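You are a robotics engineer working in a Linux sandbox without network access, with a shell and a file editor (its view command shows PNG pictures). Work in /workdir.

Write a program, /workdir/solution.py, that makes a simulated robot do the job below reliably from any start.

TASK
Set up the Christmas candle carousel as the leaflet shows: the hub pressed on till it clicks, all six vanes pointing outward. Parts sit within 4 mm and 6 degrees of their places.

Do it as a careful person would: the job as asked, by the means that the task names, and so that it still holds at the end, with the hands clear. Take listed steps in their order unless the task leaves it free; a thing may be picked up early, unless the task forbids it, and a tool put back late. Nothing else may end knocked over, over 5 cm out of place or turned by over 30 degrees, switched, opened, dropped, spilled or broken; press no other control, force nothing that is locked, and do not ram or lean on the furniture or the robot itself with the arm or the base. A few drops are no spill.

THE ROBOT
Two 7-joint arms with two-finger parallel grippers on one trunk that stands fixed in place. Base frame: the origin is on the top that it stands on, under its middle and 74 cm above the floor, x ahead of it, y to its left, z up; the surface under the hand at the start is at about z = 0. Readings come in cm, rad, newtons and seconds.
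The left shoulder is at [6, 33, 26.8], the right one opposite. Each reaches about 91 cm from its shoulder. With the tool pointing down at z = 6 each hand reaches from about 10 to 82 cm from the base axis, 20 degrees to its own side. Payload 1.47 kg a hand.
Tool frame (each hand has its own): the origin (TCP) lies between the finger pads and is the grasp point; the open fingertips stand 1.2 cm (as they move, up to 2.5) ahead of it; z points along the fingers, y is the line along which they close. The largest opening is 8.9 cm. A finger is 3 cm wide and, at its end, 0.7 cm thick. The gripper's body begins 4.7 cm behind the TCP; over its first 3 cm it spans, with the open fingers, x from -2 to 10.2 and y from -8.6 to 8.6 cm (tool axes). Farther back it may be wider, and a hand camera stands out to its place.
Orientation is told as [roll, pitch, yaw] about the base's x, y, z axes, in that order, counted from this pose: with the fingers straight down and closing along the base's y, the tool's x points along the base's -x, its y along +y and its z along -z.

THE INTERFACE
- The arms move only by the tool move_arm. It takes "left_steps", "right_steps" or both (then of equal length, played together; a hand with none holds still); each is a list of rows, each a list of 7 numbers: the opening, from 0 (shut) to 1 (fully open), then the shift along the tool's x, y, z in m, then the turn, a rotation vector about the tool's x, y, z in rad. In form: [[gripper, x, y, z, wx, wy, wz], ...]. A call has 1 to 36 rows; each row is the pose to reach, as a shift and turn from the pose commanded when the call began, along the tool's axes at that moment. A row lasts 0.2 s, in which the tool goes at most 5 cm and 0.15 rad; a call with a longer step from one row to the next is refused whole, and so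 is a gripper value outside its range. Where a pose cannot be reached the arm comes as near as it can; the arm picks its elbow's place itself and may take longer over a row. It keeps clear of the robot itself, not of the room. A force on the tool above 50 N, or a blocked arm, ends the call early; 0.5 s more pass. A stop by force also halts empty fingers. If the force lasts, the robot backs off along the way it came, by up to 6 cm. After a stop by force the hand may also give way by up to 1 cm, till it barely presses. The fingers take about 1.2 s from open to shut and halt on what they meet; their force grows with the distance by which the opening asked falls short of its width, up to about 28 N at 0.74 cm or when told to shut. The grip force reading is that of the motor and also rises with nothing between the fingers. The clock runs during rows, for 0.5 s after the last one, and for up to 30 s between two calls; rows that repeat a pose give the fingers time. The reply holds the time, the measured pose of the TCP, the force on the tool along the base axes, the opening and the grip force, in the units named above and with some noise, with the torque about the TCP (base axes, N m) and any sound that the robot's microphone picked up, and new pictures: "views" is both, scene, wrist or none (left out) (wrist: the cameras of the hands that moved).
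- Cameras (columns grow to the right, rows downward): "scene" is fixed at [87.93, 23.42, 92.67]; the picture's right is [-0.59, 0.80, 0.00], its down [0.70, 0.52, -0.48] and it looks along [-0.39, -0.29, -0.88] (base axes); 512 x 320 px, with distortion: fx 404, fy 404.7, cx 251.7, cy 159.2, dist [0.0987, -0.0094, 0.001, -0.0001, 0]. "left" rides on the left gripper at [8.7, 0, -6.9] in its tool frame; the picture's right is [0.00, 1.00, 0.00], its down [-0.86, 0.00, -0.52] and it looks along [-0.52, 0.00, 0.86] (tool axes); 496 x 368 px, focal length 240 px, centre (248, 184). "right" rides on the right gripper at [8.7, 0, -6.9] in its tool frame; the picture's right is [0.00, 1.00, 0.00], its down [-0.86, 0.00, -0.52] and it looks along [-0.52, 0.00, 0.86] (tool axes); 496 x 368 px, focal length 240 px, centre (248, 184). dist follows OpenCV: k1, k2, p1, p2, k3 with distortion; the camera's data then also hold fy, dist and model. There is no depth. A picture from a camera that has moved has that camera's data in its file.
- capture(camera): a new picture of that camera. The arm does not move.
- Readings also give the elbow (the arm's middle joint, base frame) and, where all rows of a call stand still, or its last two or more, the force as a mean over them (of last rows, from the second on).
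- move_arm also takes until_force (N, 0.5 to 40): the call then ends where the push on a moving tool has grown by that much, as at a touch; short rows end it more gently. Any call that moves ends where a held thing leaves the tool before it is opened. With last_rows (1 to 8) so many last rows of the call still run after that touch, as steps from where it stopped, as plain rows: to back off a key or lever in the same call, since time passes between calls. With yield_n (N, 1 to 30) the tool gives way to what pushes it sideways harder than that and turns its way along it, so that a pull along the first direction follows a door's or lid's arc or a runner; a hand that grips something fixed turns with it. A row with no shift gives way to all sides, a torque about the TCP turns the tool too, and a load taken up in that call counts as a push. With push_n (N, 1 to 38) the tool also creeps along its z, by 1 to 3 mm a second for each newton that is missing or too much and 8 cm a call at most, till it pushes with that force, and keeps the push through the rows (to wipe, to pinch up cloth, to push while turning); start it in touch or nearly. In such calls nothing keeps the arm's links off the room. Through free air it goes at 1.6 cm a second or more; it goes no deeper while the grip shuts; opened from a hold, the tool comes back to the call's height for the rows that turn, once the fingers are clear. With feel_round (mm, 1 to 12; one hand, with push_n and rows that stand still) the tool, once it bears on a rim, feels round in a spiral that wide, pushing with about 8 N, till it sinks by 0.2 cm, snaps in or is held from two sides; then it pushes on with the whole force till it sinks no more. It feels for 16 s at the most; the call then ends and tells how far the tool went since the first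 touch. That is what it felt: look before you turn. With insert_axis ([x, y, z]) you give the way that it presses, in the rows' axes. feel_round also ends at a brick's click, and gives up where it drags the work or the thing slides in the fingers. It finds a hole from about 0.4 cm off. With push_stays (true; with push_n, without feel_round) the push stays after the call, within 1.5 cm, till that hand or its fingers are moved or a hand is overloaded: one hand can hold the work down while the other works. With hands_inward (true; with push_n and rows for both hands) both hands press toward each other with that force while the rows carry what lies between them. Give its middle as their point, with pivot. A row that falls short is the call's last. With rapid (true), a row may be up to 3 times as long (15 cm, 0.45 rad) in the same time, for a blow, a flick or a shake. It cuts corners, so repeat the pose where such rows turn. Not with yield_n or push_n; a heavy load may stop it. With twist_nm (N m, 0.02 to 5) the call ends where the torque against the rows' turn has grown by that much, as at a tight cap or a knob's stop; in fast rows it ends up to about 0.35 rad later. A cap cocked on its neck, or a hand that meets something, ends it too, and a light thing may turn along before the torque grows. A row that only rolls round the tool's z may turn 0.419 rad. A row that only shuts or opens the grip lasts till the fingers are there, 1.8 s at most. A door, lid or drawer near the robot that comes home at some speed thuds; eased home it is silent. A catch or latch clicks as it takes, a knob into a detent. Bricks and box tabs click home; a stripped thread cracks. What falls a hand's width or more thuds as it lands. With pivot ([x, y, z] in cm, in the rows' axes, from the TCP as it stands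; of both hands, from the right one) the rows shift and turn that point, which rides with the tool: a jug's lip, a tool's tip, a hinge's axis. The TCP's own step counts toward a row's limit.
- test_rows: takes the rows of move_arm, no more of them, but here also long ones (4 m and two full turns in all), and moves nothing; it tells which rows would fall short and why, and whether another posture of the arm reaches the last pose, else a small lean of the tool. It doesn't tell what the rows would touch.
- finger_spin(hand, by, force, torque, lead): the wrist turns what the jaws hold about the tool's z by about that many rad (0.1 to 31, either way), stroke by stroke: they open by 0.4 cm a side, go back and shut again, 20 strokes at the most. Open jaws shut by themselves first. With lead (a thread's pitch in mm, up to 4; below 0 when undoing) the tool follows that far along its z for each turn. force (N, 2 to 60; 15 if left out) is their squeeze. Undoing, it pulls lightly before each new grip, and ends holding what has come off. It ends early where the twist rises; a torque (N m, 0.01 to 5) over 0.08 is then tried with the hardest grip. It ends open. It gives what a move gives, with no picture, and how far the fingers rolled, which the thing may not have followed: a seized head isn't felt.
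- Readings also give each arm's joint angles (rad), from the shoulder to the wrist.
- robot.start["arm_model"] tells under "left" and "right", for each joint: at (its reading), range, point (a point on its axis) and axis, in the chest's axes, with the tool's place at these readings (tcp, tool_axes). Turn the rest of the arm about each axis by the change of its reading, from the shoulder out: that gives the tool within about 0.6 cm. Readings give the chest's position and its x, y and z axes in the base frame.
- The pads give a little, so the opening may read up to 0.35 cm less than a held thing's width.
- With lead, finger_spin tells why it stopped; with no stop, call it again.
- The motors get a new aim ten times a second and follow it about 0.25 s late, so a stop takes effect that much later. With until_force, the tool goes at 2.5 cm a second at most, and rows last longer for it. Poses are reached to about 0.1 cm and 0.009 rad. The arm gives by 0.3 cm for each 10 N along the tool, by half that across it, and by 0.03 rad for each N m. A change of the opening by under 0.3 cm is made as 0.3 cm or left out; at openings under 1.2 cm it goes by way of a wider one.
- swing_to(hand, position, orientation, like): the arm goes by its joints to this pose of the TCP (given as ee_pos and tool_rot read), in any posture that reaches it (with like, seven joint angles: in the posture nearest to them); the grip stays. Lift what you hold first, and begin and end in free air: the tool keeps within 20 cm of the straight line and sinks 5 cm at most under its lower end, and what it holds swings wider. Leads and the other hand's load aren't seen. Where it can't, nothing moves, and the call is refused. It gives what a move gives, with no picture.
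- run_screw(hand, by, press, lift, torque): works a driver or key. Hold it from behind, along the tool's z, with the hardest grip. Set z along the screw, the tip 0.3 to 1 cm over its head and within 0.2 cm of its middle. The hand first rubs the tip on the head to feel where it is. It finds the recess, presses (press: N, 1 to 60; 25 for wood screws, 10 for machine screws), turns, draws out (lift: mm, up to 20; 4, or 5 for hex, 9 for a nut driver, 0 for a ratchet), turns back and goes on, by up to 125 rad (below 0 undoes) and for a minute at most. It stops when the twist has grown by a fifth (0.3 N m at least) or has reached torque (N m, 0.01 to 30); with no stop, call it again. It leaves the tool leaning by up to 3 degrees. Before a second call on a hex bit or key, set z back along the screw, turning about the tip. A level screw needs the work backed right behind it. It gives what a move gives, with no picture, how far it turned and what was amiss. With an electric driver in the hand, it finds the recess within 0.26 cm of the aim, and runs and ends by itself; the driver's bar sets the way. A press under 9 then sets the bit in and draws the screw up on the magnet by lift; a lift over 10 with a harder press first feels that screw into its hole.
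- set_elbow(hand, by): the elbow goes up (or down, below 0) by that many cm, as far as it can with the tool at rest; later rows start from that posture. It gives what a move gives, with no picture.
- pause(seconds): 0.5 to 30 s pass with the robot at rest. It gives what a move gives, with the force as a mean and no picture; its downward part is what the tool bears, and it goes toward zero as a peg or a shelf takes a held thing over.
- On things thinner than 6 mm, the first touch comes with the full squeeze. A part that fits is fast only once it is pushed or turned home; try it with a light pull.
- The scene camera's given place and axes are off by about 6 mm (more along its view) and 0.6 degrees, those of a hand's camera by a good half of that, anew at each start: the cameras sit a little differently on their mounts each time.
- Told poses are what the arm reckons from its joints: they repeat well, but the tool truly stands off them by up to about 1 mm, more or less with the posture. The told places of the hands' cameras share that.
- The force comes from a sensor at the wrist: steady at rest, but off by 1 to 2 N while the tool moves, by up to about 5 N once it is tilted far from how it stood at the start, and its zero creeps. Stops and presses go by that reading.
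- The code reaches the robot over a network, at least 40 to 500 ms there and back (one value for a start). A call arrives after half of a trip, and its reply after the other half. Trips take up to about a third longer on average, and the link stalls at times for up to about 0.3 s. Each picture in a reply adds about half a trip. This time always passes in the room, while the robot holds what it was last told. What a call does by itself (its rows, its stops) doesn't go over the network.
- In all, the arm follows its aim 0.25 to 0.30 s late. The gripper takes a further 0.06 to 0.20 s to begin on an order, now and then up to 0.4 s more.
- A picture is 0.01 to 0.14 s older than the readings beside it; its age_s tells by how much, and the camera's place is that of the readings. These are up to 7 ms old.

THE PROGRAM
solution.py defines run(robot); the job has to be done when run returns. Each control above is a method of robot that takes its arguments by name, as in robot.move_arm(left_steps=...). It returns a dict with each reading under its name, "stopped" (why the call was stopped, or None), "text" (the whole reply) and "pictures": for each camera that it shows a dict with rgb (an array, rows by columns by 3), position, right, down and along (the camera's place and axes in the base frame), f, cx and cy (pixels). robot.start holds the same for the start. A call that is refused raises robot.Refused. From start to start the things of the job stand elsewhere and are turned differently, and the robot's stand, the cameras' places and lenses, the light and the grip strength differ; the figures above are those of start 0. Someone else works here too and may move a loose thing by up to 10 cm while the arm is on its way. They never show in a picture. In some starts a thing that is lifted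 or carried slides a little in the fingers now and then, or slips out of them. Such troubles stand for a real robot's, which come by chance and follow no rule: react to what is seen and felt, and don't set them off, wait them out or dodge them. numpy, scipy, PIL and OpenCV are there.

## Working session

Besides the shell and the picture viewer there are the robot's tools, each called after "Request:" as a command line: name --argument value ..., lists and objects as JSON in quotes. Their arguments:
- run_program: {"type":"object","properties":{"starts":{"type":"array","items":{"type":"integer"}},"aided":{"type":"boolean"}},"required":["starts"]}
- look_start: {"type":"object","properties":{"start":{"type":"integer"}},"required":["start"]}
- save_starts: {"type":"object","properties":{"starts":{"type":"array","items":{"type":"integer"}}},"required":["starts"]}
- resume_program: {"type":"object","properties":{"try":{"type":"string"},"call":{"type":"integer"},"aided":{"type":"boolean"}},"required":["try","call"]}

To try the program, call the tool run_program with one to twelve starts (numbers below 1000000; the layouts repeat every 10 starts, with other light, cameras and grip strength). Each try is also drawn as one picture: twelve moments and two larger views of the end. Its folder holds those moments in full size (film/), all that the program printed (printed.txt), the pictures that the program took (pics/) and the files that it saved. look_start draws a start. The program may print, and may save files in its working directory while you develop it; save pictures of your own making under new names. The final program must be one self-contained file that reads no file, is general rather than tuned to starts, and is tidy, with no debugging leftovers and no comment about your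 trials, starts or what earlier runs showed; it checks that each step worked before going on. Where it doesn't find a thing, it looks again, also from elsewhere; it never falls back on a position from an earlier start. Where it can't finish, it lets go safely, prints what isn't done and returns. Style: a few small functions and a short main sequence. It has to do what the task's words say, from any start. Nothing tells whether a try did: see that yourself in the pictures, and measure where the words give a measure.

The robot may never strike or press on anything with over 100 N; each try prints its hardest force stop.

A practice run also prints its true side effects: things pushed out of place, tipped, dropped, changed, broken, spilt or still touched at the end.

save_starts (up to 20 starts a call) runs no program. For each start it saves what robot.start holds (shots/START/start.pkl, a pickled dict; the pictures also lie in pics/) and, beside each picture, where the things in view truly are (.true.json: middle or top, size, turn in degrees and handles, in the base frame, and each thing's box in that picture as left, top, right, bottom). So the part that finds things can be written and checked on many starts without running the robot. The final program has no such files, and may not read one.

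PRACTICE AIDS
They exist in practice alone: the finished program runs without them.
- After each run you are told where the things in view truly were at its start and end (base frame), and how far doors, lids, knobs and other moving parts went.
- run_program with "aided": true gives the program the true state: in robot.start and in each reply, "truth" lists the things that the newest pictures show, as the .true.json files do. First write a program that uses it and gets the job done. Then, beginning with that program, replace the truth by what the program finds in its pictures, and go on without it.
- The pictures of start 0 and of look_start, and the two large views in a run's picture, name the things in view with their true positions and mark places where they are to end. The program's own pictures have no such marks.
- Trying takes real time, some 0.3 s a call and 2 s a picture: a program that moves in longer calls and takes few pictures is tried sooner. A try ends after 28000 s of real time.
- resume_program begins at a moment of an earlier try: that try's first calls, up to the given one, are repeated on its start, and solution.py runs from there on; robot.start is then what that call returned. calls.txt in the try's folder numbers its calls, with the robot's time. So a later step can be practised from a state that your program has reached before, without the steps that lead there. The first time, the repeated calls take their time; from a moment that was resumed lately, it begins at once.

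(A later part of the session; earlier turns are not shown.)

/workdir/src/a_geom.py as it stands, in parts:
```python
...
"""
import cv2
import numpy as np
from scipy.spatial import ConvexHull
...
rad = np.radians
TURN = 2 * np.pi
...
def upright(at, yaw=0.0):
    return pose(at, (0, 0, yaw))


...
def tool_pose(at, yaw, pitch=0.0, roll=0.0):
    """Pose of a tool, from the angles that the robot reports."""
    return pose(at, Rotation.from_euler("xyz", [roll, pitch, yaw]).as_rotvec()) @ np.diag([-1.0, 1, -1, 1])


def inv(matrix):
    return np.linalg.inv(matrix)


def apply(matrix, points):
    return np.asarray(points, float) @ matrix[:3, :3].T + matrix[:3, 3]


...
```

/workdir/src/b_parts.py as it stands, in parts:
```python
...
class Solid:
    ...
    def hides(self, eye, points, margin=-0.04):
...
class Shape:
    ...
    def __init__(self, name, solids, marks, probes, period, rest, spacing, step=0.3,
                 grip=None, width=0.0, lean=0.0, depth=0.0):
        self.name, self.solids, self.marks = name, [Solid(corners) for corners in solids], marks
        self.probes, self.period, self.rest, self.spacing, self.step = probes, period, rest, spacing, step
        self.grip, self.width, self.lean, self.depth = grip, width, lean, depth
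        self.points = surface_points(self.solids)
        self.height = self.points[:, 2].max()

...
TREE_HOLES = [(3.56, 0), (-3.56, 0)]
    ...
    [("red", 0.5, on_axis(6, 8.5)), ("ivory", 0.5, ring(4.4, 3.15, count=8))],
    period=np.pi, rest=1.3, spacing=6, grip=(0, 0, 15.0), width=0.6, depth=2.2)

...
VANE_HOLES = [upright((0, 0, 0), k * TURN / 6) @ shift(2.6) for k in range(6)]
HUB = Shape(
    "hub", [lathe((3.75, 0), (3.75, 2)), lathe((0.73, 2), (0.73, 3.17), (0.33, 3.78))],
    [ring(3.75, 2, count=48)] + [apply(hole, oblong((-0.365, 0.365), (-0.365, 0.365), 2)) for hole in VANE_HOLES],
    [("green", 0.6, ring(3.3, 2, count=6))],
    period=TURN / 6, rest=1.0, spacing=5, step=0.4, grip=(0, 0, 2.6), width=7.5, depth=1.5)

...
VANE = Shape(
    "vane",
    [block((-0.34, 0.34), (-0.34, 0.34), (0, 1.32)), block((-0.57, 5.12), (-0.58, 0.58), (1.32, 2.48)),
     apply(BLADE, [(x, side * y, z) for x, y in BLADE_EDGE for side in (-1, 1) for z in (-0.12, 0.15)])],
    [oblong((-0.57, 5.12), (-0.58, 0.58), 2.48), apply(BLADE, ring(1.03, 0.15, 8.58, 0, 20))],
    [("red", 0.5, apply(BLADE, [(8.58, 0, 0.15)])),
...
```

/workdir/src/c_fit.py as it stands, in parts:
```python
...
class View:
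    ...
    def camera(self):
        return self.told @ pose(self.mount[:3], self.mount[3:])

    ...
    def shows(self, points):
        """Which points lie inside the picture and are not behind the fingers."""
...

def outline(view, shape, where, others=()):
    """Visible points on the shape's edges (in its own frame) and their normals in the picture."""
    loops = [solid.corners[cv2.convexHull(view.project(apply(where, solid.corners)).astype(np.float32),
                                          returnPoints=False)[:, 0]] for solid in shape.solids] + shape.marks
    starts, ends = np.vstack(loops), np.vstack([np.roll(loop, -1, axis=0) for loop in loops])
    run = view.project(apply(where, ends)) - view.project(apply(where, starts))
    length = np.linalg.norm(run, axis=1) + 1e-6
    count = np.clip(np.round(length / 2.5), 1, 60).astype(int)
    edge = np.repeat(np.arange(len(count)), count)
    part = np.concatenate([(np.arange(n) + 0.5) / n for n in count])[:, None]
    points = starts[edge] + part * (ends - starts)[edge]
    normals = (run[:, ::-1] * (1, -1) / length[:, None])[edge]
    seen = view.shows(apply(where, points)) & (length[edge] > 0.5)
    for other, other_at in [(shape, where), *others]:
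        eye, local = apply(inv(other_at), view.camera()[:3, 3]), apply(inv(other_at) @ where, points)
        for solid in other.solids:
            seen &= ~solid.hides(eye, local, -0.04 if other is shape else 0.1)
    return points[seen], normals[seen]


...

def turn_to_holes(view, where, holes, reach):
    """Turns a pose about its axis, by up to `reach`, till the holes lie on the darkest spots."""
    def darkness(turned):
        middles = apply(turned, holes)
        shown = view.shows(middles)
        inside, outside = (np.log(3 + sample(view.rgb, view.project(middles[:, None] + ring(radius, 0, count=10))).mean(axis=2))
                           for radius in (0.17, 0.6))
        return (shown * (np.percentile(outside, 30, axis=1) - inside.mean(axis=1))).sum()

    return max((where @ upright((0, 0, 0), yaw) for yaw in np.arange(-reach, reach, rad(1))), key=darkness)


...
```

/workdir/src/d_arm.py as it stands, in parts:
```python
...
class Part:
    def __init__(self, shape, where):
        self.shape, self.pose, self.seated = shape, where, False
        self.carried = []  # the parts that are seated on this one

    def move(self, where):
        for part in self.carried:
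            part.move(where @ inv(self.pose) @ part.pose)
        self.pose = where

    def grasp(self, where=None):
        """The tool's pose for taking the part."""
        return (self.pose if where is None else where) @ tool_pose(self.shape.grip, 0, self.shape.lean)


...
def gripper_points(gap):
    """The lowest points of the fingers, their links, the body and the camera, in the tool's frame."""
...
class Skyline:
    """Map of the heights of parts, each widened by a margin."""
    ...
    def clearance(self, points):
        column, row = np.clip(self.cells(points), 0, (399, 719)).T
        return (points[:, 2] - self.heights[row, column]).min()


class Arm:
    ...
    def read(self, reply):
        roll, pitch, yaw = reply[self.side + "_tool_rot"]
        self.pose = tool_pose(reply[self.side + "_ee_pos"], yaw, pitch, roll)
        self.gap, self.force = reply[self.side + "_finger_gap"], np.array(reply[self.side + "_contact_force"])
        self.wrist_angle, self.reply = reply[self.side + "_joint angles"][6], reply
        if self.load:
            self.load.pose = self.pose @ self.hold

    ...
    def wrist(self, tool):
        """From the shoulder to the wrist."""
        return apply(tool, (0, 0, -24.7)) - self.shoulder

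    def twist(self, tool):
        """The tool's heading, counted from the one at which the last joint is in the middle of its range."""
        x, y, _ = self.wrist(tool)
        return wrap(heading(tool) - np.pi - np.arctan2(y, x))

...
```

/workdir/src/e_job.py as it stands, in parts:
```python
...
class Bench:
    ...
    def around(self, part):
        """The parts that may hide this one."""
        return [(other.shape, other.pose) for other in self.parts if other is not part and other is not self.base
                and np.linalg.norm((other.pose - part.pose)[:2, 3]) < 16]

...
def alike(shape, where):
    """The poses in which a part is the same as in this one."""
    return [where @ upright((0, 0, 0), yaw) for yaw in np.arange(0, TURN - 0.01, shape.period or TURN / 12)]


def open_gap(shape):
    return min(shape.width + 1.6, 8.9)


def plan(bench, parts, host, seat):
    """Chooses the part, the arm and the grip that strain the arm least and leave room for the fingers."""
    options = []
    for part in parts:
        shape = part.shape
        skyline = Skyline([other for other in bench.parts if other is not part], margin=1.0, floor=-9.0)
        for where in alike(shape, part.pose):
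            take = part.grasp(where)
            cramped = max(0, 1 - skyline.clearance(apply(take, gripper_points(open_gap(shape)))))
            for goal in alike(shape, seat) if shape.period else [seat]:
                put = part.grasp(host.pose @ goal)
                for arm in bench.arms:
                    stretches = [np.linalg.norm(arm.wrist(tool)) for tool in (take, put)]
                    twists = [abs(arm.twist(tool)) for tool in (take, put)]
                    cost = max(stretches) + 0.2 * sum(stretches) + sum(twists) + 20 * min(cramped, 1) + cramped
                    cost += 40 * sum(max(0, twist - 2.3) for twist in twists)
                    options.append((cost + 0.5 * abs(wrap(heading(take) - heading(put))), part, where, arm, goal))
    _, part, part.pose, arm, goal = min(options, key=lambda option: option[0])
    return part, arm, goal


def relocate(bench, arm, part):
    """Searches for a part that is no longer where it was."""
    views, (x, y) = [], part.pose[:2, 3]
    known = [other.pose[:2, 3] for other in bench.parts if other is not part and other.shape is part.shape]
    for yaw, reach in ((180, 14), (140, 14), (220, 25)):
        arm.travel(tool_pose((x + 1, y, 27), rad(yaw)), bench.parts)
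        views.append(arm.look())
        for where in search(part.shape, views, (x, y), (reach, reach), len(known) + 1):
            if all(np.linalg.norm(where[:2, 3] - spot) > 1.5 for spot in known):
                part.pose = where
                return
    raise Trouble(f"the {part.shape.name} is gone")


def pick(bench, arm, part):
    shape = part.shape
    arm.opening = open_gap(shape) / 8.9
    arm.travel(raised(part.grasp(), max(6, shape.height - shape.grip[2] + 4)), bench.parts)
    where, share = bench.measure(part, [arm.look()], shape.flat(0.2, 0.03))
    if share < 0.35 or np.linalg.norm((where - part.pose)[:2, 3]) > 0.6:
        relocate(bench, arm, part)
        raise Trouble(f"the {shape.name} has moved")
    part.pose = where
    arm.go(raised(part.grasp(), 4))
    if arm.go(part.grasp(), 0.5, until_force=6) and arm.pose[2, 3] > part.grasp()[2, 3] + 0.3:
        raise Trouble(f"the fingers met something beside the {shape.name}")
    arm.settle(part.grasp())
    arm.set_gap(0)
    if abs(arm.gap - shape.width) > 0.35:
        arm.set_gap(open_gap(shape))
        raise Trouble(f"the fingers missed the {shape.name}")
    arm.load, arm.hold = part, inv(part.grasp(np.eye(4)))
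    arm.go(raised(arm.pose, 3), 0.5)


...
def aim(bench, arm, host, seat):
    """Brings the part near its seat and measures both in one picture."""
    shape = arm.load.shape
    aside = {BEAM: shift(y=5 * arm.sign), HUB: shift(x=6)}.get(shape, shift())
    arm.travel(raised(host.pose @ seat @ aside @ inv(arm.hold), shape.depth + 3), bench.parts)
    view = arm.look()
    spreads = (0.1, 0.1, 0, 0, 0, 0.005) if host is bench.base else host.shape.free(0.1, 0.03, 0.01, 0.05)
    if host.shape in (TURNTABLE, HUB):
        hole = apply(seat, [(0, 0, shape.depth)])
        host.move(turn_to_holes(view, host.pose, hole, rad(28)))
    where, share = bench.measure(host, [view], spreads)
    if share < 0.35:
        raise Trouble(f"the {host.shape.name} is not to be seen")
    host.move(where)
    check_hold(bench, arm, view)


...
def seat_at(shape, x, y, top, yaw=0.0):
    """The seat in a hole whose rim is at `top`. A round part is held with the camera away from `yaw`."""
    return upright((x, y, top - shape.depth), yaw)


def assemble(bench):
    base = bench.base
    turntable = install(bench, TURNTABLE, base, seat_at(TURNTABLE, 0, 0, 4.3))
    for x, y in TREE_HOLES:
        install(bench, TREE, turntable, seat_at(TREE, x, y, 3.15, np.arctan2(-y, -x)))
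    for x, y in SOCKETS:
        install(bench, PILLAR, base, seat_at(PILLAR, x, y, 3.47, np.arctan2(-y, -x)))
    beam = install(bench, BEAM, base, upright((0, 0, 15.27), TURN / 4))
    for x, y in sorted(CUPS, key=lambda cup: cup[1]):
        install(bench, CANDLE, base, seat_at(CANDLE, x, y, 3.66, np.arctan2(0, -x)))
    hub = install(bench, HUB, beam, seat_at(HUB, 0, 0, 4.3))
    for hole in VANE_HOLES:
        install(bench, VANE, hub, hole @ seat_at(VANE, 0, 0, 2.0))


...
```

```bash
cd /workdir && python3 - <<'E'
def sub(f,a,b):
    s=open(f).read(); assert s.count(a)==1,(f,a,s.count(a)); open(f,'w').write(s.replace(a,b))
sub('src/d_arm.py','''        self.carried = []  # the parts that are seated on this one
''','''        self.carried = []  # the parts that are seated on this one
        self.grip = None  # the tool's pose for taking it, in its own frame
''')
sub('src/d_arm.py','''    def grasp(self, where=None):
        """The tool's pose for taking the part."""
        return (self.pose if where is None else where) @ tool_pose(self.shape.grip, 0, self.shape.lean)
''','''    def grasp(self):
        return self.pose @ self.grip
''')
s=open('src/e_job.py').read()
a=s.index('def plan(');b=s.index('def relocate(')
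s=s[:a]+'''def grips(shape):
    return [tool_pose(shape.grip, yaw, shape.lean) for yaw in ((0, np.pi) if shape is VANE else (0,))]


def strain(arm, take, put):
    """Grows with the reach, which lowers the elbow towards the leaflet, and with the twist of the wrist."""
    reaches = np.array([np.linalg.norm(arm.wrist(tool)[:2]) - 0.3 * arm.wrist(tool)[2] for tool in (take, put)])
    twists = np.array([arm.twist(take), arm.twist(put)])
    return (reaches.max() + 0.3 * reaches.sum() + abs(twists[0] - twists[1])
            + np.abs(twists).sum() + 40 * np.maximum(np.abs(twists) - 2.3, 0).sum())


def plan(bench, parts, host, seat):
    """Chooses the part, the arm and the grip that strain the arm least and leave room for the fingers."""
    options, shape = [], parts[0].shape
    goals = [seat] if shape.period in (0, TURN) else [seat, seat @ upright((0, 0, 0), np.pi)]
    for part in parts:
        skyline = Skyline([other for other in bench.parts if other is not part], margin=1.0, floor=-9.0)
        for where, (rank, grip) in product(alike(shape, part.pose), enumerate(grips(shape))):
            cramped = max(0, 1 - skyline.clearance(apply(where @ grip, gripper_points(open_gap(shape)))))
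            options += [(strain(arm, where @ grip, host.pose @ goal @ grip) + 20 * min(cramped, 1) + cramped + 8 * rank,
                         part, where, grip, arm, goal) for goal, arm in product(goals, bench.arms)]
    _, part, part.pose, part.grip, arm, goal = min(options, key=lambda option: option[0])
    return part, arm, goal


'''+s[b:]
s=s.replace("inv(part.grasp(np.eye(4)))","inv(part.grip)")
s=s.replace('''        hole = apply(seat, [(0, 0, shape.depth)])
        host.move(turn_to_holes(view, host.pose, hole, rad(28)))
''','''        host.move(turn_to_holes(view, host.pose, host.shape.holes, bench.around(host), rad(28)))
''')
s=s.replace("    for hole in VANE_HOLES:\n","    for hole in sorted(VANE_HOLES, key=lambda hole: -apply(hub.pose @ hole, (0, 0, 0)) @ (2, 1, 0)):\n")
open('src/e_job.py','w').write(s)
sub('src/a_geom.py','import cv2\n','from itertools import product\n\nimport cv2\n')
sub('src/c_fit.py','def turn_to_holes(view, where, holes, reach):','def turn_to_holes(view, where, holes, others, reach):')
sub('src/c_fit.py','''        shown = view.shows(middles)
''','''        shown = view.shows(middles) & ~hidden(view, middles, others)
''')
sub('src/c_fit.py','''    seen = view.shows(apply(where, points)) & (length[edge] > 0.5)
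    for other, other_at in [(shape, where), *others]:
        eye, local = apply(inv(other_at), view.camera()[:3, 3]), apply(inv(other_at) @ where, points)
        for solid in other.solids:
            seen &= ~solid.hides(eye, local, -0.04 if other is shape else 0.1)
    return points[seen], normals[seen]
''','''    placed = apply(where, points)
    seen = (view.shows(placed) & (length[edge] > 0.5)
            & ~hidden(view, placed, [(shape, where)], -0.04) & ~hidden(view, placed, others))
    return points[seen], normals[seen]
''')
sub('src/c_fit.py','''def outline(view''','''def hidden(view, points, bodies, margin=0.1):
    """Which points lie behind one of the bodies, given as (shape, pose) and grown by the margin."""
    behind = np.zeros(len(points), bool)
    for shape, where in bodies:
        eye, local = apply(inv(where), view.camera()[:3, 3]), apply(inv(where), points)
        for solid in shape.solids:
            behind |= solid.hides(eye, local, margin)
    return behind


def outline(view''')
sub('src/b_parts.py','grip=None, width=0.0, lean=0.0, depth=0.0):','grip=None, width=0.0, lean=0.0, depth=0.0, holes=()):')
sub('src/b_parts.py','self.grip, self.width, self.lean, self.depth = grip, width, lean, depth','self.grip, self.width, self.lean, self.depth, self.holes = grip, width, lean, depth, holes')
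sub('src/b_parts.py','width=0.6, depth=2.2)','width=0.6, depth=2.2,\n    holes=[(x, y, 3.15) for x, y in TREE_HOLES])')
sub('src/b_parts.py','width=7.5, depth=1.5)','width=7.5, depth=1.5,\n    holes=[apply(hole, (0, 0, 2)) for hole in VANE_HOLES])')
sub('src/e_job.py',"seat_at(HUB, 0, 0, 4.3))","seat_at(HUB, 0, 0, 4.3))")
E
python3 fake.py; ./build.sh devhook.py
```

```text
turntable left [39.3 21.7 19.3] yaw 180 str 39 tw 0.3 -> [ 46.8 -13.5  17.6] yaw 180 str 64 tw 0.9 top 30 j 0.9
tree left [53.8 12.   8.2] yaw -90 str 49 tw 1.8 -> [ 42.7 -13.5   8.3] yaw 0 str 54 tw -2.1 top 25 j 2.2
tree right [53.8  4.   8.2] yaw 90 str 55 tw -2.1 -> [ 50.9 -13.5   8.3] yaw 180 str 58 tw -0.3 top 23 j 2.7
pillar right [36.8  4.5 16.7] yaw 120 str 51 tw -1.9 -> [ 46.8 -21.   15. ] yaw 90 str 44 tw -1.9 top 34 j 2.4
pillar right [36.8 11.  16.7] yaw -90 str 56 tw 0.6 -> [46.8 -6.  15. ] yaw -90 str 51 tw 1.0 top 21 j 0.5
beam left [60.8 15.5  6.8] yaw 90 str 58 tw -1.3 -> [ 46.8 -13.5  18.6] yaw 90 str 64 tw -0.7 top 26 j 1.2
candle right [45.3  3.4 10.2] yaw -90 str 58 tw 0.8 -> [ 53.7 -20.    8.9] yaw 180 str 55 tw -0.2 top 25 j 0.7
candle left [46.3 16.2 10.2] yaw 60 str 44 tw -1.6 -> [ 39.9 -20.    8.9] yaw 0 str 61 tw -2.1 top 25 j 2.1
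candle right [46.7  7.2 10.2] yaw 120 str 57 tw -1.7 -> [53.7 -7.   8.9] yaw 180 str 59 tw -0.5 top 21 j 2.3
candle left [45.  11.8 10.2] yaw 30 str 43 tw -2.0 -> [39.9 -7.   8.9] yaw 0 str 50 tw -2.2 top 20 j 2.2
hub left [52.8 22.5  6.6] yaw 150 str 48 tw -0.3 -> [ 46.8 -13.5  20.2] yaw 90 str 64 tw -0.7 top 26 j 0.8
vane right [ 38.3 -44.6   9.4] yaw 90 str 35 tw -1.2 -> [ 50.4 -11.4  21.8] yaw -150 str 53 tw 0.1 top 27 j 1.7
vane right [ 38.3 -31.6   9.4] yaw -90 str 33 tw 1.5 -> [ 50.4 -15.6  21.8] yaw -30 str 52 tw 2.2 top 27 j 1.8
vane right [ 48.3 -44.6   9.4] yaw -90 str 44 tw 1.8 -> [46.8 -9.4 21.8] yaw 90 str 51 tw -2.1 top 27 j 2.5
vane right [ 48.3 -31.6   9.4] yaw 90 str 43 tw -1.6 -> [ 46.8 -17.6  21.8] yaw 90 str 48 tw -1.9 top 27 j 2.4
vane right [ 58.3 -44.6   9.4] yaw -90 str 54 tw 1.8 -> [ 43.2 -11.5  21.8] yaw 150 str 47 tw -1.0 top 27 j 1.5
vane right [ 58.3 -31.6   9.4] yaw -90 str 53 tw 1.5 -> [ 43.2 -15.6  21.8] yaw -150 str 46 tw 0.1 top 27 j 1.1
205 568.8
turntable left [44.3 21.7 19.3] yaw 180 str 43 tw 0.3 -> [ 51.8 -13.5  17.6] yaw 180 str 67 tw 0.8 top 30 j 0.8
tree left [58.8 12.   8.2] yaw -90 str 54 tw 1.8 -> [ 47.7 -13.5   8.3] yaw 0 str 57 tw -2.2 top 25 j 2.3
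tree right [58.8  4.   8.2] yaw 90 str 60 tw -2.1 -> [ 55.9 -13.5   8.3] yaw 180 str 62 tw -0.3 top 23 j 2.6
pillar right [41.8  4.5 16.7] yaw 120 str 54 tw -1.9 -> [ 51.8 -21.   15. ] yaw 90 str 49 tw -1.8 top 34 j 2.3
pillar right [41.8 11.  16.7] yaw -120 str 59 tw 0.2 -> [51.8 -6.  15. ] yaw -90 str 55 tw 1.0 top 22 j 0.6
beam left [65.8 15.5  6.8] yaw 90 str 62 tw -1.3 -> [ 51.8 -13.5  18.6] yaw 90 str 67 tw -0.8 top 26 j 1.3
candle right [50.3  3.4 10.2] yaw -90 str 61 tw 0.8 -> [ 58.7 -20.    8.9] yaw 180 str 60 tw -0.2 top 25 j 0.7
candle left [51.3 16.2 10.2] yaw 60 str 48 tw -1.6 -> [ 44.9 -20.    8.9] yaw 0 str 63 tw -2.1 top 25 j 2.2
candle right [51.8  7.3 10.2] yaw 150 str 63 tw -1.2 -> [58.7 -7.   8.9] yaw 180 str 64 tw -0.4 top 21 j 1.7
candle left [50.  11.8 10.2] yaw 30 str 47 tw -2.1 -> [44.9 -7.   8.9] yaw 0 str 53 tw -2.3 top 20 j 2.3
hub left [57.8 22.5  6.6] yaw 150 str 53 tw -0.3 -> [ 51.8 -13.5  20.2] yaw 90 str 68 tw -0.8 top 26 j 0.8
vane right [ 43.3 -44.6   9.4] yaw 90 str 40 tw -1.3 -> [ 55.4 -11.4  21.8] yaw -150 str 57 tw 0.1 top 27 j 1.7
vane right [ 43.3 -31.6   9.4] yaw -90 str 38 tw 1.5 -> [ 55.4 -15.6  21.8] yaw -30 str 56 tw 2.3 top 27 j 1.8
vane right [ 53.3 -44.6   9.4] yaw -90 str 49 tw 1.8 -> [51.8 -9.4 21.8] yaw 90 str 55 tw -2.0 top 27 j 2.5
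vane right [ 53.3 -31.6   9.4] yaw 90 str 48 tw -1.6 -> [ 51.8 -17.6  21.8] yaw 90 str 52 tw -1.9 top 27 j 2.3
vane right [ 63.3 -44.6   9.4] yaw -90 str 59 tw 1.8 -> [ 48.2 -11.4  21.8] yaw 150 str 51 tw -1.0 top 27 j 1.4
vane right [ 63.3 -31.6   9.4] yaw -90 str 58 tw 1.5 -> [ 48.2 -15.6  21.8] yaw -150 str 50 tw 0.1 top 27 j 1.1
204 567.0
931 solution.py
```

Request:
run_program --starts '[0,1,2]' --aided true

```text
start 0: the program ran to its end; ended at 623 s after 260 calls; force stops 0; side effects: carousel vane5 is still touched; picture: runs/011_start0/film.png
truly, at the start (base frame, cm): white turntable middle [39.3, 21.7, 10.0], turned 90.0 degrees; wooden fir tree middle [53.8, 4.5, 4.3], turned 90.0 degrees; wooden fir tree middle [53.8, 11.5, 4.3], turned 90.0 degrees; turned pillar middle [36.8, 4.5, 8.7], turned 90.0 degrees; turned pillar middle [36.8, 11.0, 8.7], turned 90.0 degrees; red cross beam middle [60.8, 15.5, 1.7], turned 90.0 degrees; short ivory candle middle [45.3, 3.0, 4.6], turned 90.0 degrees; short ivory candle middle [46.5, 7.5, 4.6], turned 90.0 degrees; short ivory candle middle [45.3, 12.0, 4.6], turned 90.0 degrees; short ivory candle middle [46.5, 16.5, 4.6], turned 90.0 degrees; wooden vane middle [58.3, -35.1, 4.0], turned -90.0 degrees; wooden vane middle [48.3, -35.1, 4.0], turned -90.0 degrees; wooden vane middle [38.3, -35.1, 4.0], turned -90.0 degrees; wooden vane middle [58.3, -48.1, 4.0], turned -90.0 degrees; wooden vane middle [48.3, -48.1, 4.0], turned -90.0 degrees; wooden vane middle [38.3, -48.1, 4.0], turned -90.0 degrees
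truly, at the end (base frame, cm): white turntable middle [46.9, -13.5, 11.9], turned 96.0 degrees; wooden fir tree middle [50.4, -13.2, 8.4], turned -174.0 degrees; wooden fir tree middle [43.3, -13.9, 8.4], turned -174.0 degrees; turned pillar middle [46.8, -21.0, 10.4], turned 59.0 degrees; turned pillar middle [46.9, -6.0, 10.4], turned 122.0 degrees; red cross beam middle [46.9, -13.5, 16.9], turned 90.0 degrees; short ivory candle middle [53.4, -20.1, 6.6], turned 16.0 degrees; short ivory candle middle [40.3, -20.0, 6.6], turned 59.0 degrees; short ivory candle middle [53.4, -7.1, 6.6], turned 150.0 degrees; short ivory candle middle [40.4, -7.0, 6.6], turned 60.0 degrees; wooden vane middle [58.3, -35.1, 4.0], turned -90.0 degrees; wooden vane middle [48.3, -35.1, 4.0], turned -90.0 degrees; wooden vane middle [38.3, -35.1, 4.0], turned -90.0 degrees; wooden vane middle [58.3, -48.1, 4.0], turned -90.0 degrees; wooden vane middle [48.3, -48.1, 4.0], turned -90.0 degrees; wooden vane middle [54.0, -10.0, 22.7], turned 30.0 degrees
0. 0. 0.] share 0.66 TRUE-est [0.04 0.07 0.  ] yaw90.0 tilt0
   #212 t514 l {'until_force': 6} [46.13, 16.25, 7.22] F[1.0, -1.1, -0.3] g2.96 el[11.61, 25.89, 55.21] j7 -2.072 
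  #219 fit base [ 46.82 -13.51   1.  ] yaw-0.2 tilt[-0.  0.] moved[0.02 0.05 0.  ] [ 0.  -0.  -0.1] share 0.65
  #219 fit candle [40.33 -7.04  7.62] yaw0.0 tilt[-0.  -0.1] moved[-0.    0.02 -0.01] [ 0.1 -0.   0. ] share 0.67 TRUE-est [ 0.17  0.05 -0.02] yaw61.0 tilt0
   #224 t539 l {'until_force': 10} [39.86, -7.01, 9.22] F[0.8, -0.9, 0.4] g1.41 el[9.32, 18.8, 52.7] j7 -2.283 stopped in row 26 (left hand): touch
  release #224 at [40.28 -7.04  3.01] yaw-0.5 tilt[-0.2  0.3]
  #227 fit candle [40.32 -7.04  3.04] yaw-0.5 tilt[ 0.  -0.1] moved[ 0.05 -0.    0.04] [ 0.3  0.3 -0. ] share 0.62 TRUE-est [ 0.07  0.05 -0.04] yaw60.0 tilt0
PICK #227 hub left [52.81 22.49  1.  ] yaw150.0 tilt[0. 0.]
  #229 fit hub [52.86 22.46  1.  ] yaw150.4 tilt[0. 0.] moved[-0.05 -0.    0.  ] [0.  0.  0.4] share 0.07
the hub has moved
PICK #231 hub left [58.61 19.04  1.  ] yaw154.4 tilt[0. 0.]
  #233 fit hub [58.64 19.06  1.  ] yaw154.3 tilt[0. 0.] moved[-0.02 -0.03  0.  ] [ 0.  0. -0.] share 0.72
   #235 t562 l {'until_force': 6} [58.6, 19.03, 3.54] F[0.2, -0.2, -0.1] g8.88 el[21.0, 15.99, 46.0] j7 -0.668 
  #243 fit beam [ 46.82 -13.54  16.21] yaw90.1 tilt[-0.1 -0.3] moved[-0.    0.01  0.  ] [-0.  -0.   0.1] share 0.81 TRUE-est [-0.02  0.04 -0.01] yaw90.0 tilt0
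  #243 fit hub [46.86 -7.62 23.39] yaw91.9 tilt[-0.5 -0.6] moved[-0.02 -0.02 -0.03] [-0.2 -0.2  2.3] share 0.53
   #246 t586 l {'until_force': 6} [46.84, -13.57, 21.79] F[0.7, -0.2, 0.7] g7.55 el[14.01, 13.7, 48.01] j7 -0.995 stopped in row 25 (left hand): touch
   #247 t590 l {'push_n': 30} [47.02, -13.82, 18.07] F[-3.6, 2.1, 26.6] g7.36 el[14.09, 13.19, 47.5] j7 -1.012 heard: snap
  release #247 at [ 47.05 -13.87  15.44] yaw89.6 tilt[-0.4  0.5]
  #250 fit hub [ 47.01 -13.85  15.43] yaw89.9 tilt[-0.5  0.6] moved[ 0.02  0.04 -0.  ] [-0.1  0.1  0.3] share 0.14
PICK #251 vane right [ 38.26 -43.07   2.3 ] yaw-90.2 tilt[0. 0.]
  #253 fit vane [ 38.27 -43.08   2.3 ] yaw-89.9 tilt[0. 0.] moved[0.01 0.02 0.  ] [0.  0.  0.3] share 0.73 TRUE-est [0.02 0.11 0.  ] yaw-90.0 tilt0
   #255 t612 r {'until_force': 6} [38.25, -44.59, 6.39] F[-0.1, -0.2, -0.4] g2.96 el[8.21, -33.99, 56.49] j7 1.236 
  #260 fit hub [ 47.11 -13.97  15.43] yaw61.9 tilt[-0.5  0.5] moved[-0.06 -0.14  0.  ] [ 0.1 -0.1 -0. ] share 0.27
Not finished: the hub is not to be seen
cpu 20.403049375

start 1: the program ran to its end; ended at 564 s after 280 calls; force stops 0; side effects: carousel vane5 is still touched; picture: runs/011_start1/film.png
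truly, at the start (base frame, cm): white turntable middle [44.3, 21.7, 10.0], turned 90.0 degrees; wooden fir tree middle [58.8, 4.5, 4.3], turned 90.0 degrees; wooden fir tree middle [58.8, 11.5, 4.3], turned 90.0 degrees; turned pillar middle [41.8, 4.5, 8.7], turned 90.0 degrees; turned pillar middle [41.8, 11.0, 8.7], turned 90.0 degrees; red cross beam middle [65.8, 15.5, 1.7], turned 90.0 degrees; short ivory candle middle [50.3, 3.0, 4.6], turned 90.0 degrees; short ivory candle middle [51.5, 7.5, 4.6], turned 90.0 degrees; short ivory candle middle [50.3, 12.0, 4.6], turned 90.0 degrees; short ivory candle middle [51.5, 16.5, 4.6], turned 90.0 degrees; wooden vane middle [63.3, -35.1, 4.0], turned -90.0 degrees; wooden vane middle [53.3, -35.1, 4.0], turned -90.0 degrees; wooden vane middle [43.3, -35.1, 4.0], turned -90.0 degrees; wooden vane middle [63.3, -48.1, 4.0], turned -90.0 degrees; wooden vane middle [53.3, -48.1, 4.0], turned -90.0 degrees; wooden vane middle [43.3, -48.1, 4.0], turned -90.0 degrees
truly, at the end (base frame, cm): white turntable middle [51.9, -13.5, 11.9], turned 92.0 degrees; wooden fir tree middle [55.5, -13.4, 8.4], turned -177.0 degrees; wooden fir tree middle [48.3, -13.7, 8.4], turned -180.0 degrees; turned pillar middle [51.9, -21.0, 10.4], turned 30.0 degrees; turned pillar middle [51.9, -6.0, 10.4], turned 120.0 degrees; red cross beam middle [51.9, -13.5, 16.9], turned 90.0 degrees; short ivory candle middle [58.4, -20.1, 6.6], turned 0.0 degrees; short ivory candle middle [58.3, -7.0, 6.6], turned 120.0 degrees; short ivory candle middle [45.4, -7.1, 6.6], turned 60.0 degrees; short ivory candle middle [45.4, -20.0, 6.6], turned 30.0 degrees; wooden vane middle [63.3, -35.1, 4.0], turned -90.0 degrees; wooden vane middle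 [53.3, -35.1, 4.0], turned -90.0 degrees; wooden vane middle [43.3, -35.1, 4.0], turned -90.0 degrees; wooden vane middle [63.3, -48.1, 4.0], turned -90.0 degrees; wooden vane middle [53.3, -48.1, 4.0], turned -90.0 degrees; wooden vane middle [59.1, -9.9, 22.7], turned 30.0 degrees
0.01 -0.02] [-0.1 -0.2 -0. ] share 0.66 TRUE-est [-0.15 -0.1   0.02] yaw120.0 tilt0
PICK #231 candle left [50.35 12.01  1.  ] yaw30.0 tilt[0. 0.]
  #233 fit candle [50.36 11.97  1.  ] yaw30.0 tilt[0. 0.] moved[-0.01 -0.05  0.  ] [0. 0. 0.] share 0.71 TRUE-est [-0.06  0.03  0.  ] yaw90.0 tilt0
   #235 t477 l {'until_force': 6} [50.01, 11.81, 7.17] F[0.0, -0.1, 0.0] g2.97 el[17.41, 28.08, 53.89] j7 -1.787 
  #241 fit base [ 51.92 -13.54   1.  ] yaw-0.1 tilt[-0.1  0. ] moved[ 0.02 -0.1   0.  ] [ 0. -0. -0.] share 0.73
  #241 fit candle [45.4  -6.99  7.59] yaw-0.2 tilt[-0.5  0.1] moved[ 0.02 -0.02  0.04] [-0.1 -0.  -0. ] share 0.70 TRUE-est [-0.07 -0.01  0.01] yaw60.0 tilt0
   #246 t496 l {'until_force': 10} [44.97, -7.03, 9.14] F[-2.3, 1.8, 5.5] g1.4 el[19.1, 23.5, 51.81] j7 -1.969 
  release #246 at [45.4  -7.08  2.98] yaw-0.2 tilt[-0.1  0.4]
  #249 fit candle [45.41 -7.08  3.  ] yaw-0.2 tilt[-0.   0.1] moved[0.01 0.   0.02] [ 0.3  0.1 -0. ] share 0.70 TRUE-est [-0.01 -0.03 -0.  ] yaw60.0 tilt0
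PICK #249 hub left [57.87 22.56  1.  ] yaw150.3 tilt[0. 0.]
  #251 fit hub [57.95 22.55  1.  ] yaw150.1 tilt[0. 0.] moved[-0.08 -0.03  0.  ] [ 0.   0.  -0.2] share 0.74
   #253 t509 l {'until_force': 6} [57.93, 22.53, 3.63] F[0.3, 0.2, -0.3] g8.88 el[23.6, 28.9, 50.42] j7 -0.346 
  #258 fit beam [ 51.95 -13.54  16.24] yaw90.0 tilt[ 0.  -0.1] moved[-0.   -0.03  0.  ] [0. 0. 0.] share 0.88 TRUE-est [-0.15  0.05 -0.04] yaw90.0 tilt0
  #258 fit hub [52.01 -7.59 23.48] yaw90.2 tilt[0.  0.1] moved[ 0.01 -0.06 -0.04] [-0.1  0.2 -0. ] share 0.65
   #263 t529 l {'until_force': 6} [51.9, -13.6, 21.81] F[0.3, 0.2, 0.3] g7.59 el[23.31, 18.01, 45.78] j7 -0.71 stopped in row 25 (left hand): touch
   #264 t532 l {'push_n': 30} [52.04, -13.86, 18.04] F[-3.1, 2.0, 22.4] g7.52 el[23.5, 18.1, 45.71] j7 -0.703 heard: snap
  release #264 at [ 52.12 -13.87  15.4 ] yaw89.7 tilt[-0.6  0.6]
  #267 fit hub [ 52.12 -13.85  15.44] yaw89.9 tilt[-0.6  0.7] moved[0.02 0.01 0.04] [0.  0.1 0.2] share 0.18
PICK #268 vane right [ 43.29 -43.01   2.3 ] yaw-90.2 tilt[0. 0.]
  #270 fit vane [ 43.36 -43.01   2.3 ] yaw-90.0 tilt[0. 0.] moved[0.   0.06 0.  ] [0.  0.  0.2] share 0.71 TRUE-est [-0.06  0.04  0.  ] yaw-90.0 tilt0
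   #272 t551 r {'until_force': 6} [43.41, -44.51, 6.44] F[-0.1, -0.3, 0.1] g2.97 el[12.39, -34.79, 55.81] j7 1.264 
  #280 fit hub [ 52.17 -13.87  15.44] yaw61.9 tilt[-0.5  0.7] moved[ 0.   -0.05 -0.  ] [ 0.1  0.  -0. ] share 0.31
Not finished: the hub is not to be seen
cpu 24.591002441

start 2: the program ran to its end; ended at 585 s after 267 calls; force stops 0; side effects: carousel vane5 is still touched; picture: runs/011_start2/film.png
truly, at the start (base frame, cm): white turntable middle [39.3, 21.7, 10.0], turned 90.0 degrees; wooden fir tree middle [53.8, 4.5, 4.3], turned 90.0 degrees; wooden fir tree middle [53.8, 11.5, 4.3], turned 90.0 degrees; turned pillar middle [36.8, 4.5, 8.7], turned 90.0 degrees; turned pillar middle [36.8, 11.0, 8.7], turned 90.0 degrees; red cross beam middle [60.8, 15.5, 1.7], turned 90.0 degrees; short ivory candle middle [45.3, 3.0, 4.6], turned 90.0 degrees; short ivory candle middle [46.5, 7.5, 4.6], turned 90.0 degrees; short ivory candle middle [45.3, 12.0, 4.6], turned 90.0 degrees; short ivory candle middle [46.5, 16.5, 4.6], turned 90.0 degrees; wooden vane middle [58.3, -35.1, 4.0], turned -90.0 degrees; wooden vane middle [48.3, -35.1, 4.0], turned -90.0 degrees; wooden vane middle [38.3, -35.1, 4.0], turned -90.0 degrees; wooden vane middle [58.3, -48.1, 4.0], turned -90.0 degrees; wooden vane middle [48.3, -48.1, 4.0], turned -90.0 degrees; wooden vane middle [38.3, -48.1, 4.0], turned -90.0 degrees
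truly, at the end (base frame, cm): white turntable middle [46.9, -13.5, 11.9], turned 93.0 degrees; wooden fir tree middle [50.5, -13.4, 8.4], turned -177.0 degrees; wooden fir tree middle [43.3, -13.7, 8.4], turned -179.0 degrees; turned pillar middle [46.9, -21.1, 10.4], turned 30.0 degrees; turned pillar middle [46.9, -6.1, 10.4], turned 120.0 degrees; red cross beam middle [46.9, -13.5, 16.9], turned 90.0 degrees; short ivory candle middle [53.4, -20.1, 6.6], turned 0.0 degrees; short ivory candle middle [53.4, -7.0, 6.6], turned 150.0 degrees; short ivory candle middle [40.4, -7.0, 6.6], turned 58.0 degrees; short ivory candle middle [40.4, -20.1, 6.6], turned 31.0 degrees; wooden vane middle [58.3, -35.1, 4.0], turned -90.0 degrees; wooden vane middle [48.3, -35.1, 4.0], turned -90.0 degrees; wooden vane middle [38.3, -35.1, 4.0], turned -90.0 degrees; wooden vane middle [58.3, -48.1, 4.0], turned -90.0 degrees; wooden vane middle [48.3, -48.1, 4.0], turned -90.0 degrees; wooden vane middle [53.5, -10.1, 22.7], turned 31.0 degrees
0.01] [0.1 0.1 0. ] share 0.60 TRUE-est [-0.04 -0.02 -0.01] yaw150.0 tilt0
PICK #215 candle left [45.32 11.98  1.  ] yaw30.0 tilt[0. 0.]
  #217 fit candle [45.3  12.02  1.  ] yaw30.0 tilt[0. 0.] moved[-0.    0.05  0.  ] [0. 0. 0.] share 0.71 TRUE-est [-0.   -0.02  0.  ] yaw90.0 tilt0
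   #219 t486 l {'until_force': 6} [44.97, 11.86, 7.22] F[0.0, 0.3, 0.2] g2.95 el[13.4, 27.79, 55.21] j7 -1.775 
  #227 fit base [ 46.88 -13.54   1.  ] yaw-0.1 tilt[-0.  0.] moved[-0.06  0.   -0.  ] [ 0.   0.  -0.2] share 0.76
  #227 fit candle [40.48 -7.07  7.61] yaw0.2 tilt[-0.4  0.2] moved[ 0.01  0.   -0.01] [-0.1 -0.  -0. ] share 0.71 TRUE-est [ 0.05 -0.04 -0.01] yaw58.0 tilt1
   #232 t509 l {'until_force': 10} [40.0, -7.06, 9.24] F[-2.3, 2.6, 8.0] g1.36 el[14.3, 22.21, 53.29] j7 -2.012 
  release #232 at [40.38 -7.03  3.03] yaw-0.3 tilt[ 0.2 -0.2]
  #235 fit candle [40.39 -7.    3.04] yaw-0.3 tilt[ 0.1 -0. ] moved[0.01 0.02 0.01] [-0.2 -0.1 -0. ] share 0.70 TRUE-est [ 0.    0.   -0.04] yaw58.0 tilt0
PICK #235 hub left [52.86 22.46  1.  ] yaw149.9 tilt[0. 0.]
  #237 fit hub [52.8 22.5  1. ] yaw149.7 tilt[0. 0.] moved[ 0.07 -0.01  0.  ] [ 0.   0.  -0.2] share 0.80
   #239 t524 l {'until_force': 6} [52.84, 22.48, 3.61] F[-0.3, 0.1, 0.3] g8.88 el[19.81, 26.19, 52.3] j7 -0.466 
  #247 fit beam [ 46.83 -13.75  16.33] yaw90.0 tilt[-0.2 -0.3] moved[ 0.    0.06 -0.  ] [-0.   0.1  0.3] share 0.84 TRUE-est [ 0.07  0.16 -0.13] yaw90.0 tilt0
  #247 fit hub [46.84 -7.86 23.61] yaw90.1 tilt[-0.6 -0.3] moved[-0.02  0.    0.02] [-0.1  0.1  0.3] share 0.59
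   #252 t550 l {'until_force': 6} [46.85, -13.78, 21.73] F[-0.5, 0.2, 1.3] g7.6 el[18.28, 17.89, 49.31] j7 -0.742 stopped in row 25 (left hand): touch
   #253 t553 l {'push_n': 30} [47.01, -13.97, 18.18] F[-1.4, 1.2, 16.2] g7.56 el[18.6, 17.7, 49.11] j7 -0.742 heard: snap
  release #253 at [ 47.04 -14.03  15.6 ] yaw90.0 tilt[-0.9  0.9]
  #256 fit hub [ 47.1  -14.    15.61] yaw90.4 tilt[-0.8  0.9] moved[ 0.03 -0.05  0.01] [0.  0.  0.4] share 0.11
PICK #257 vane right [ 38.32 -43.05   2.3 ] yaw-90.2 tilt[0. 0.]
  #259 fit vane [ 38.32 -43.1    2.3 ] yaw-89.8 tilt[0. 0.] moved[0.06 0.01 0.  ] [0.  0.  0.4] share 0.73 TRUE-est [-0.04  0.13  0.  ] yaw-90.0 tilt0
   #261 t573 r {'until_force': 6} [38.35, -44.62, 6.38] F[-0.1, 0.2, 0.5] g2.95 el[8.32, -34.09, 56.49] j7 1.241 
  #267 fit hub [ 47.21 -14.07  15.61] yaw69.5 tilt[-0.7  0.8] moved[-0.03 -0.13 -0.  ] [ 0.1 -0.   0.1] share 0.24
Not finished: the hub is not to be seen
cpu 20.574580821
```

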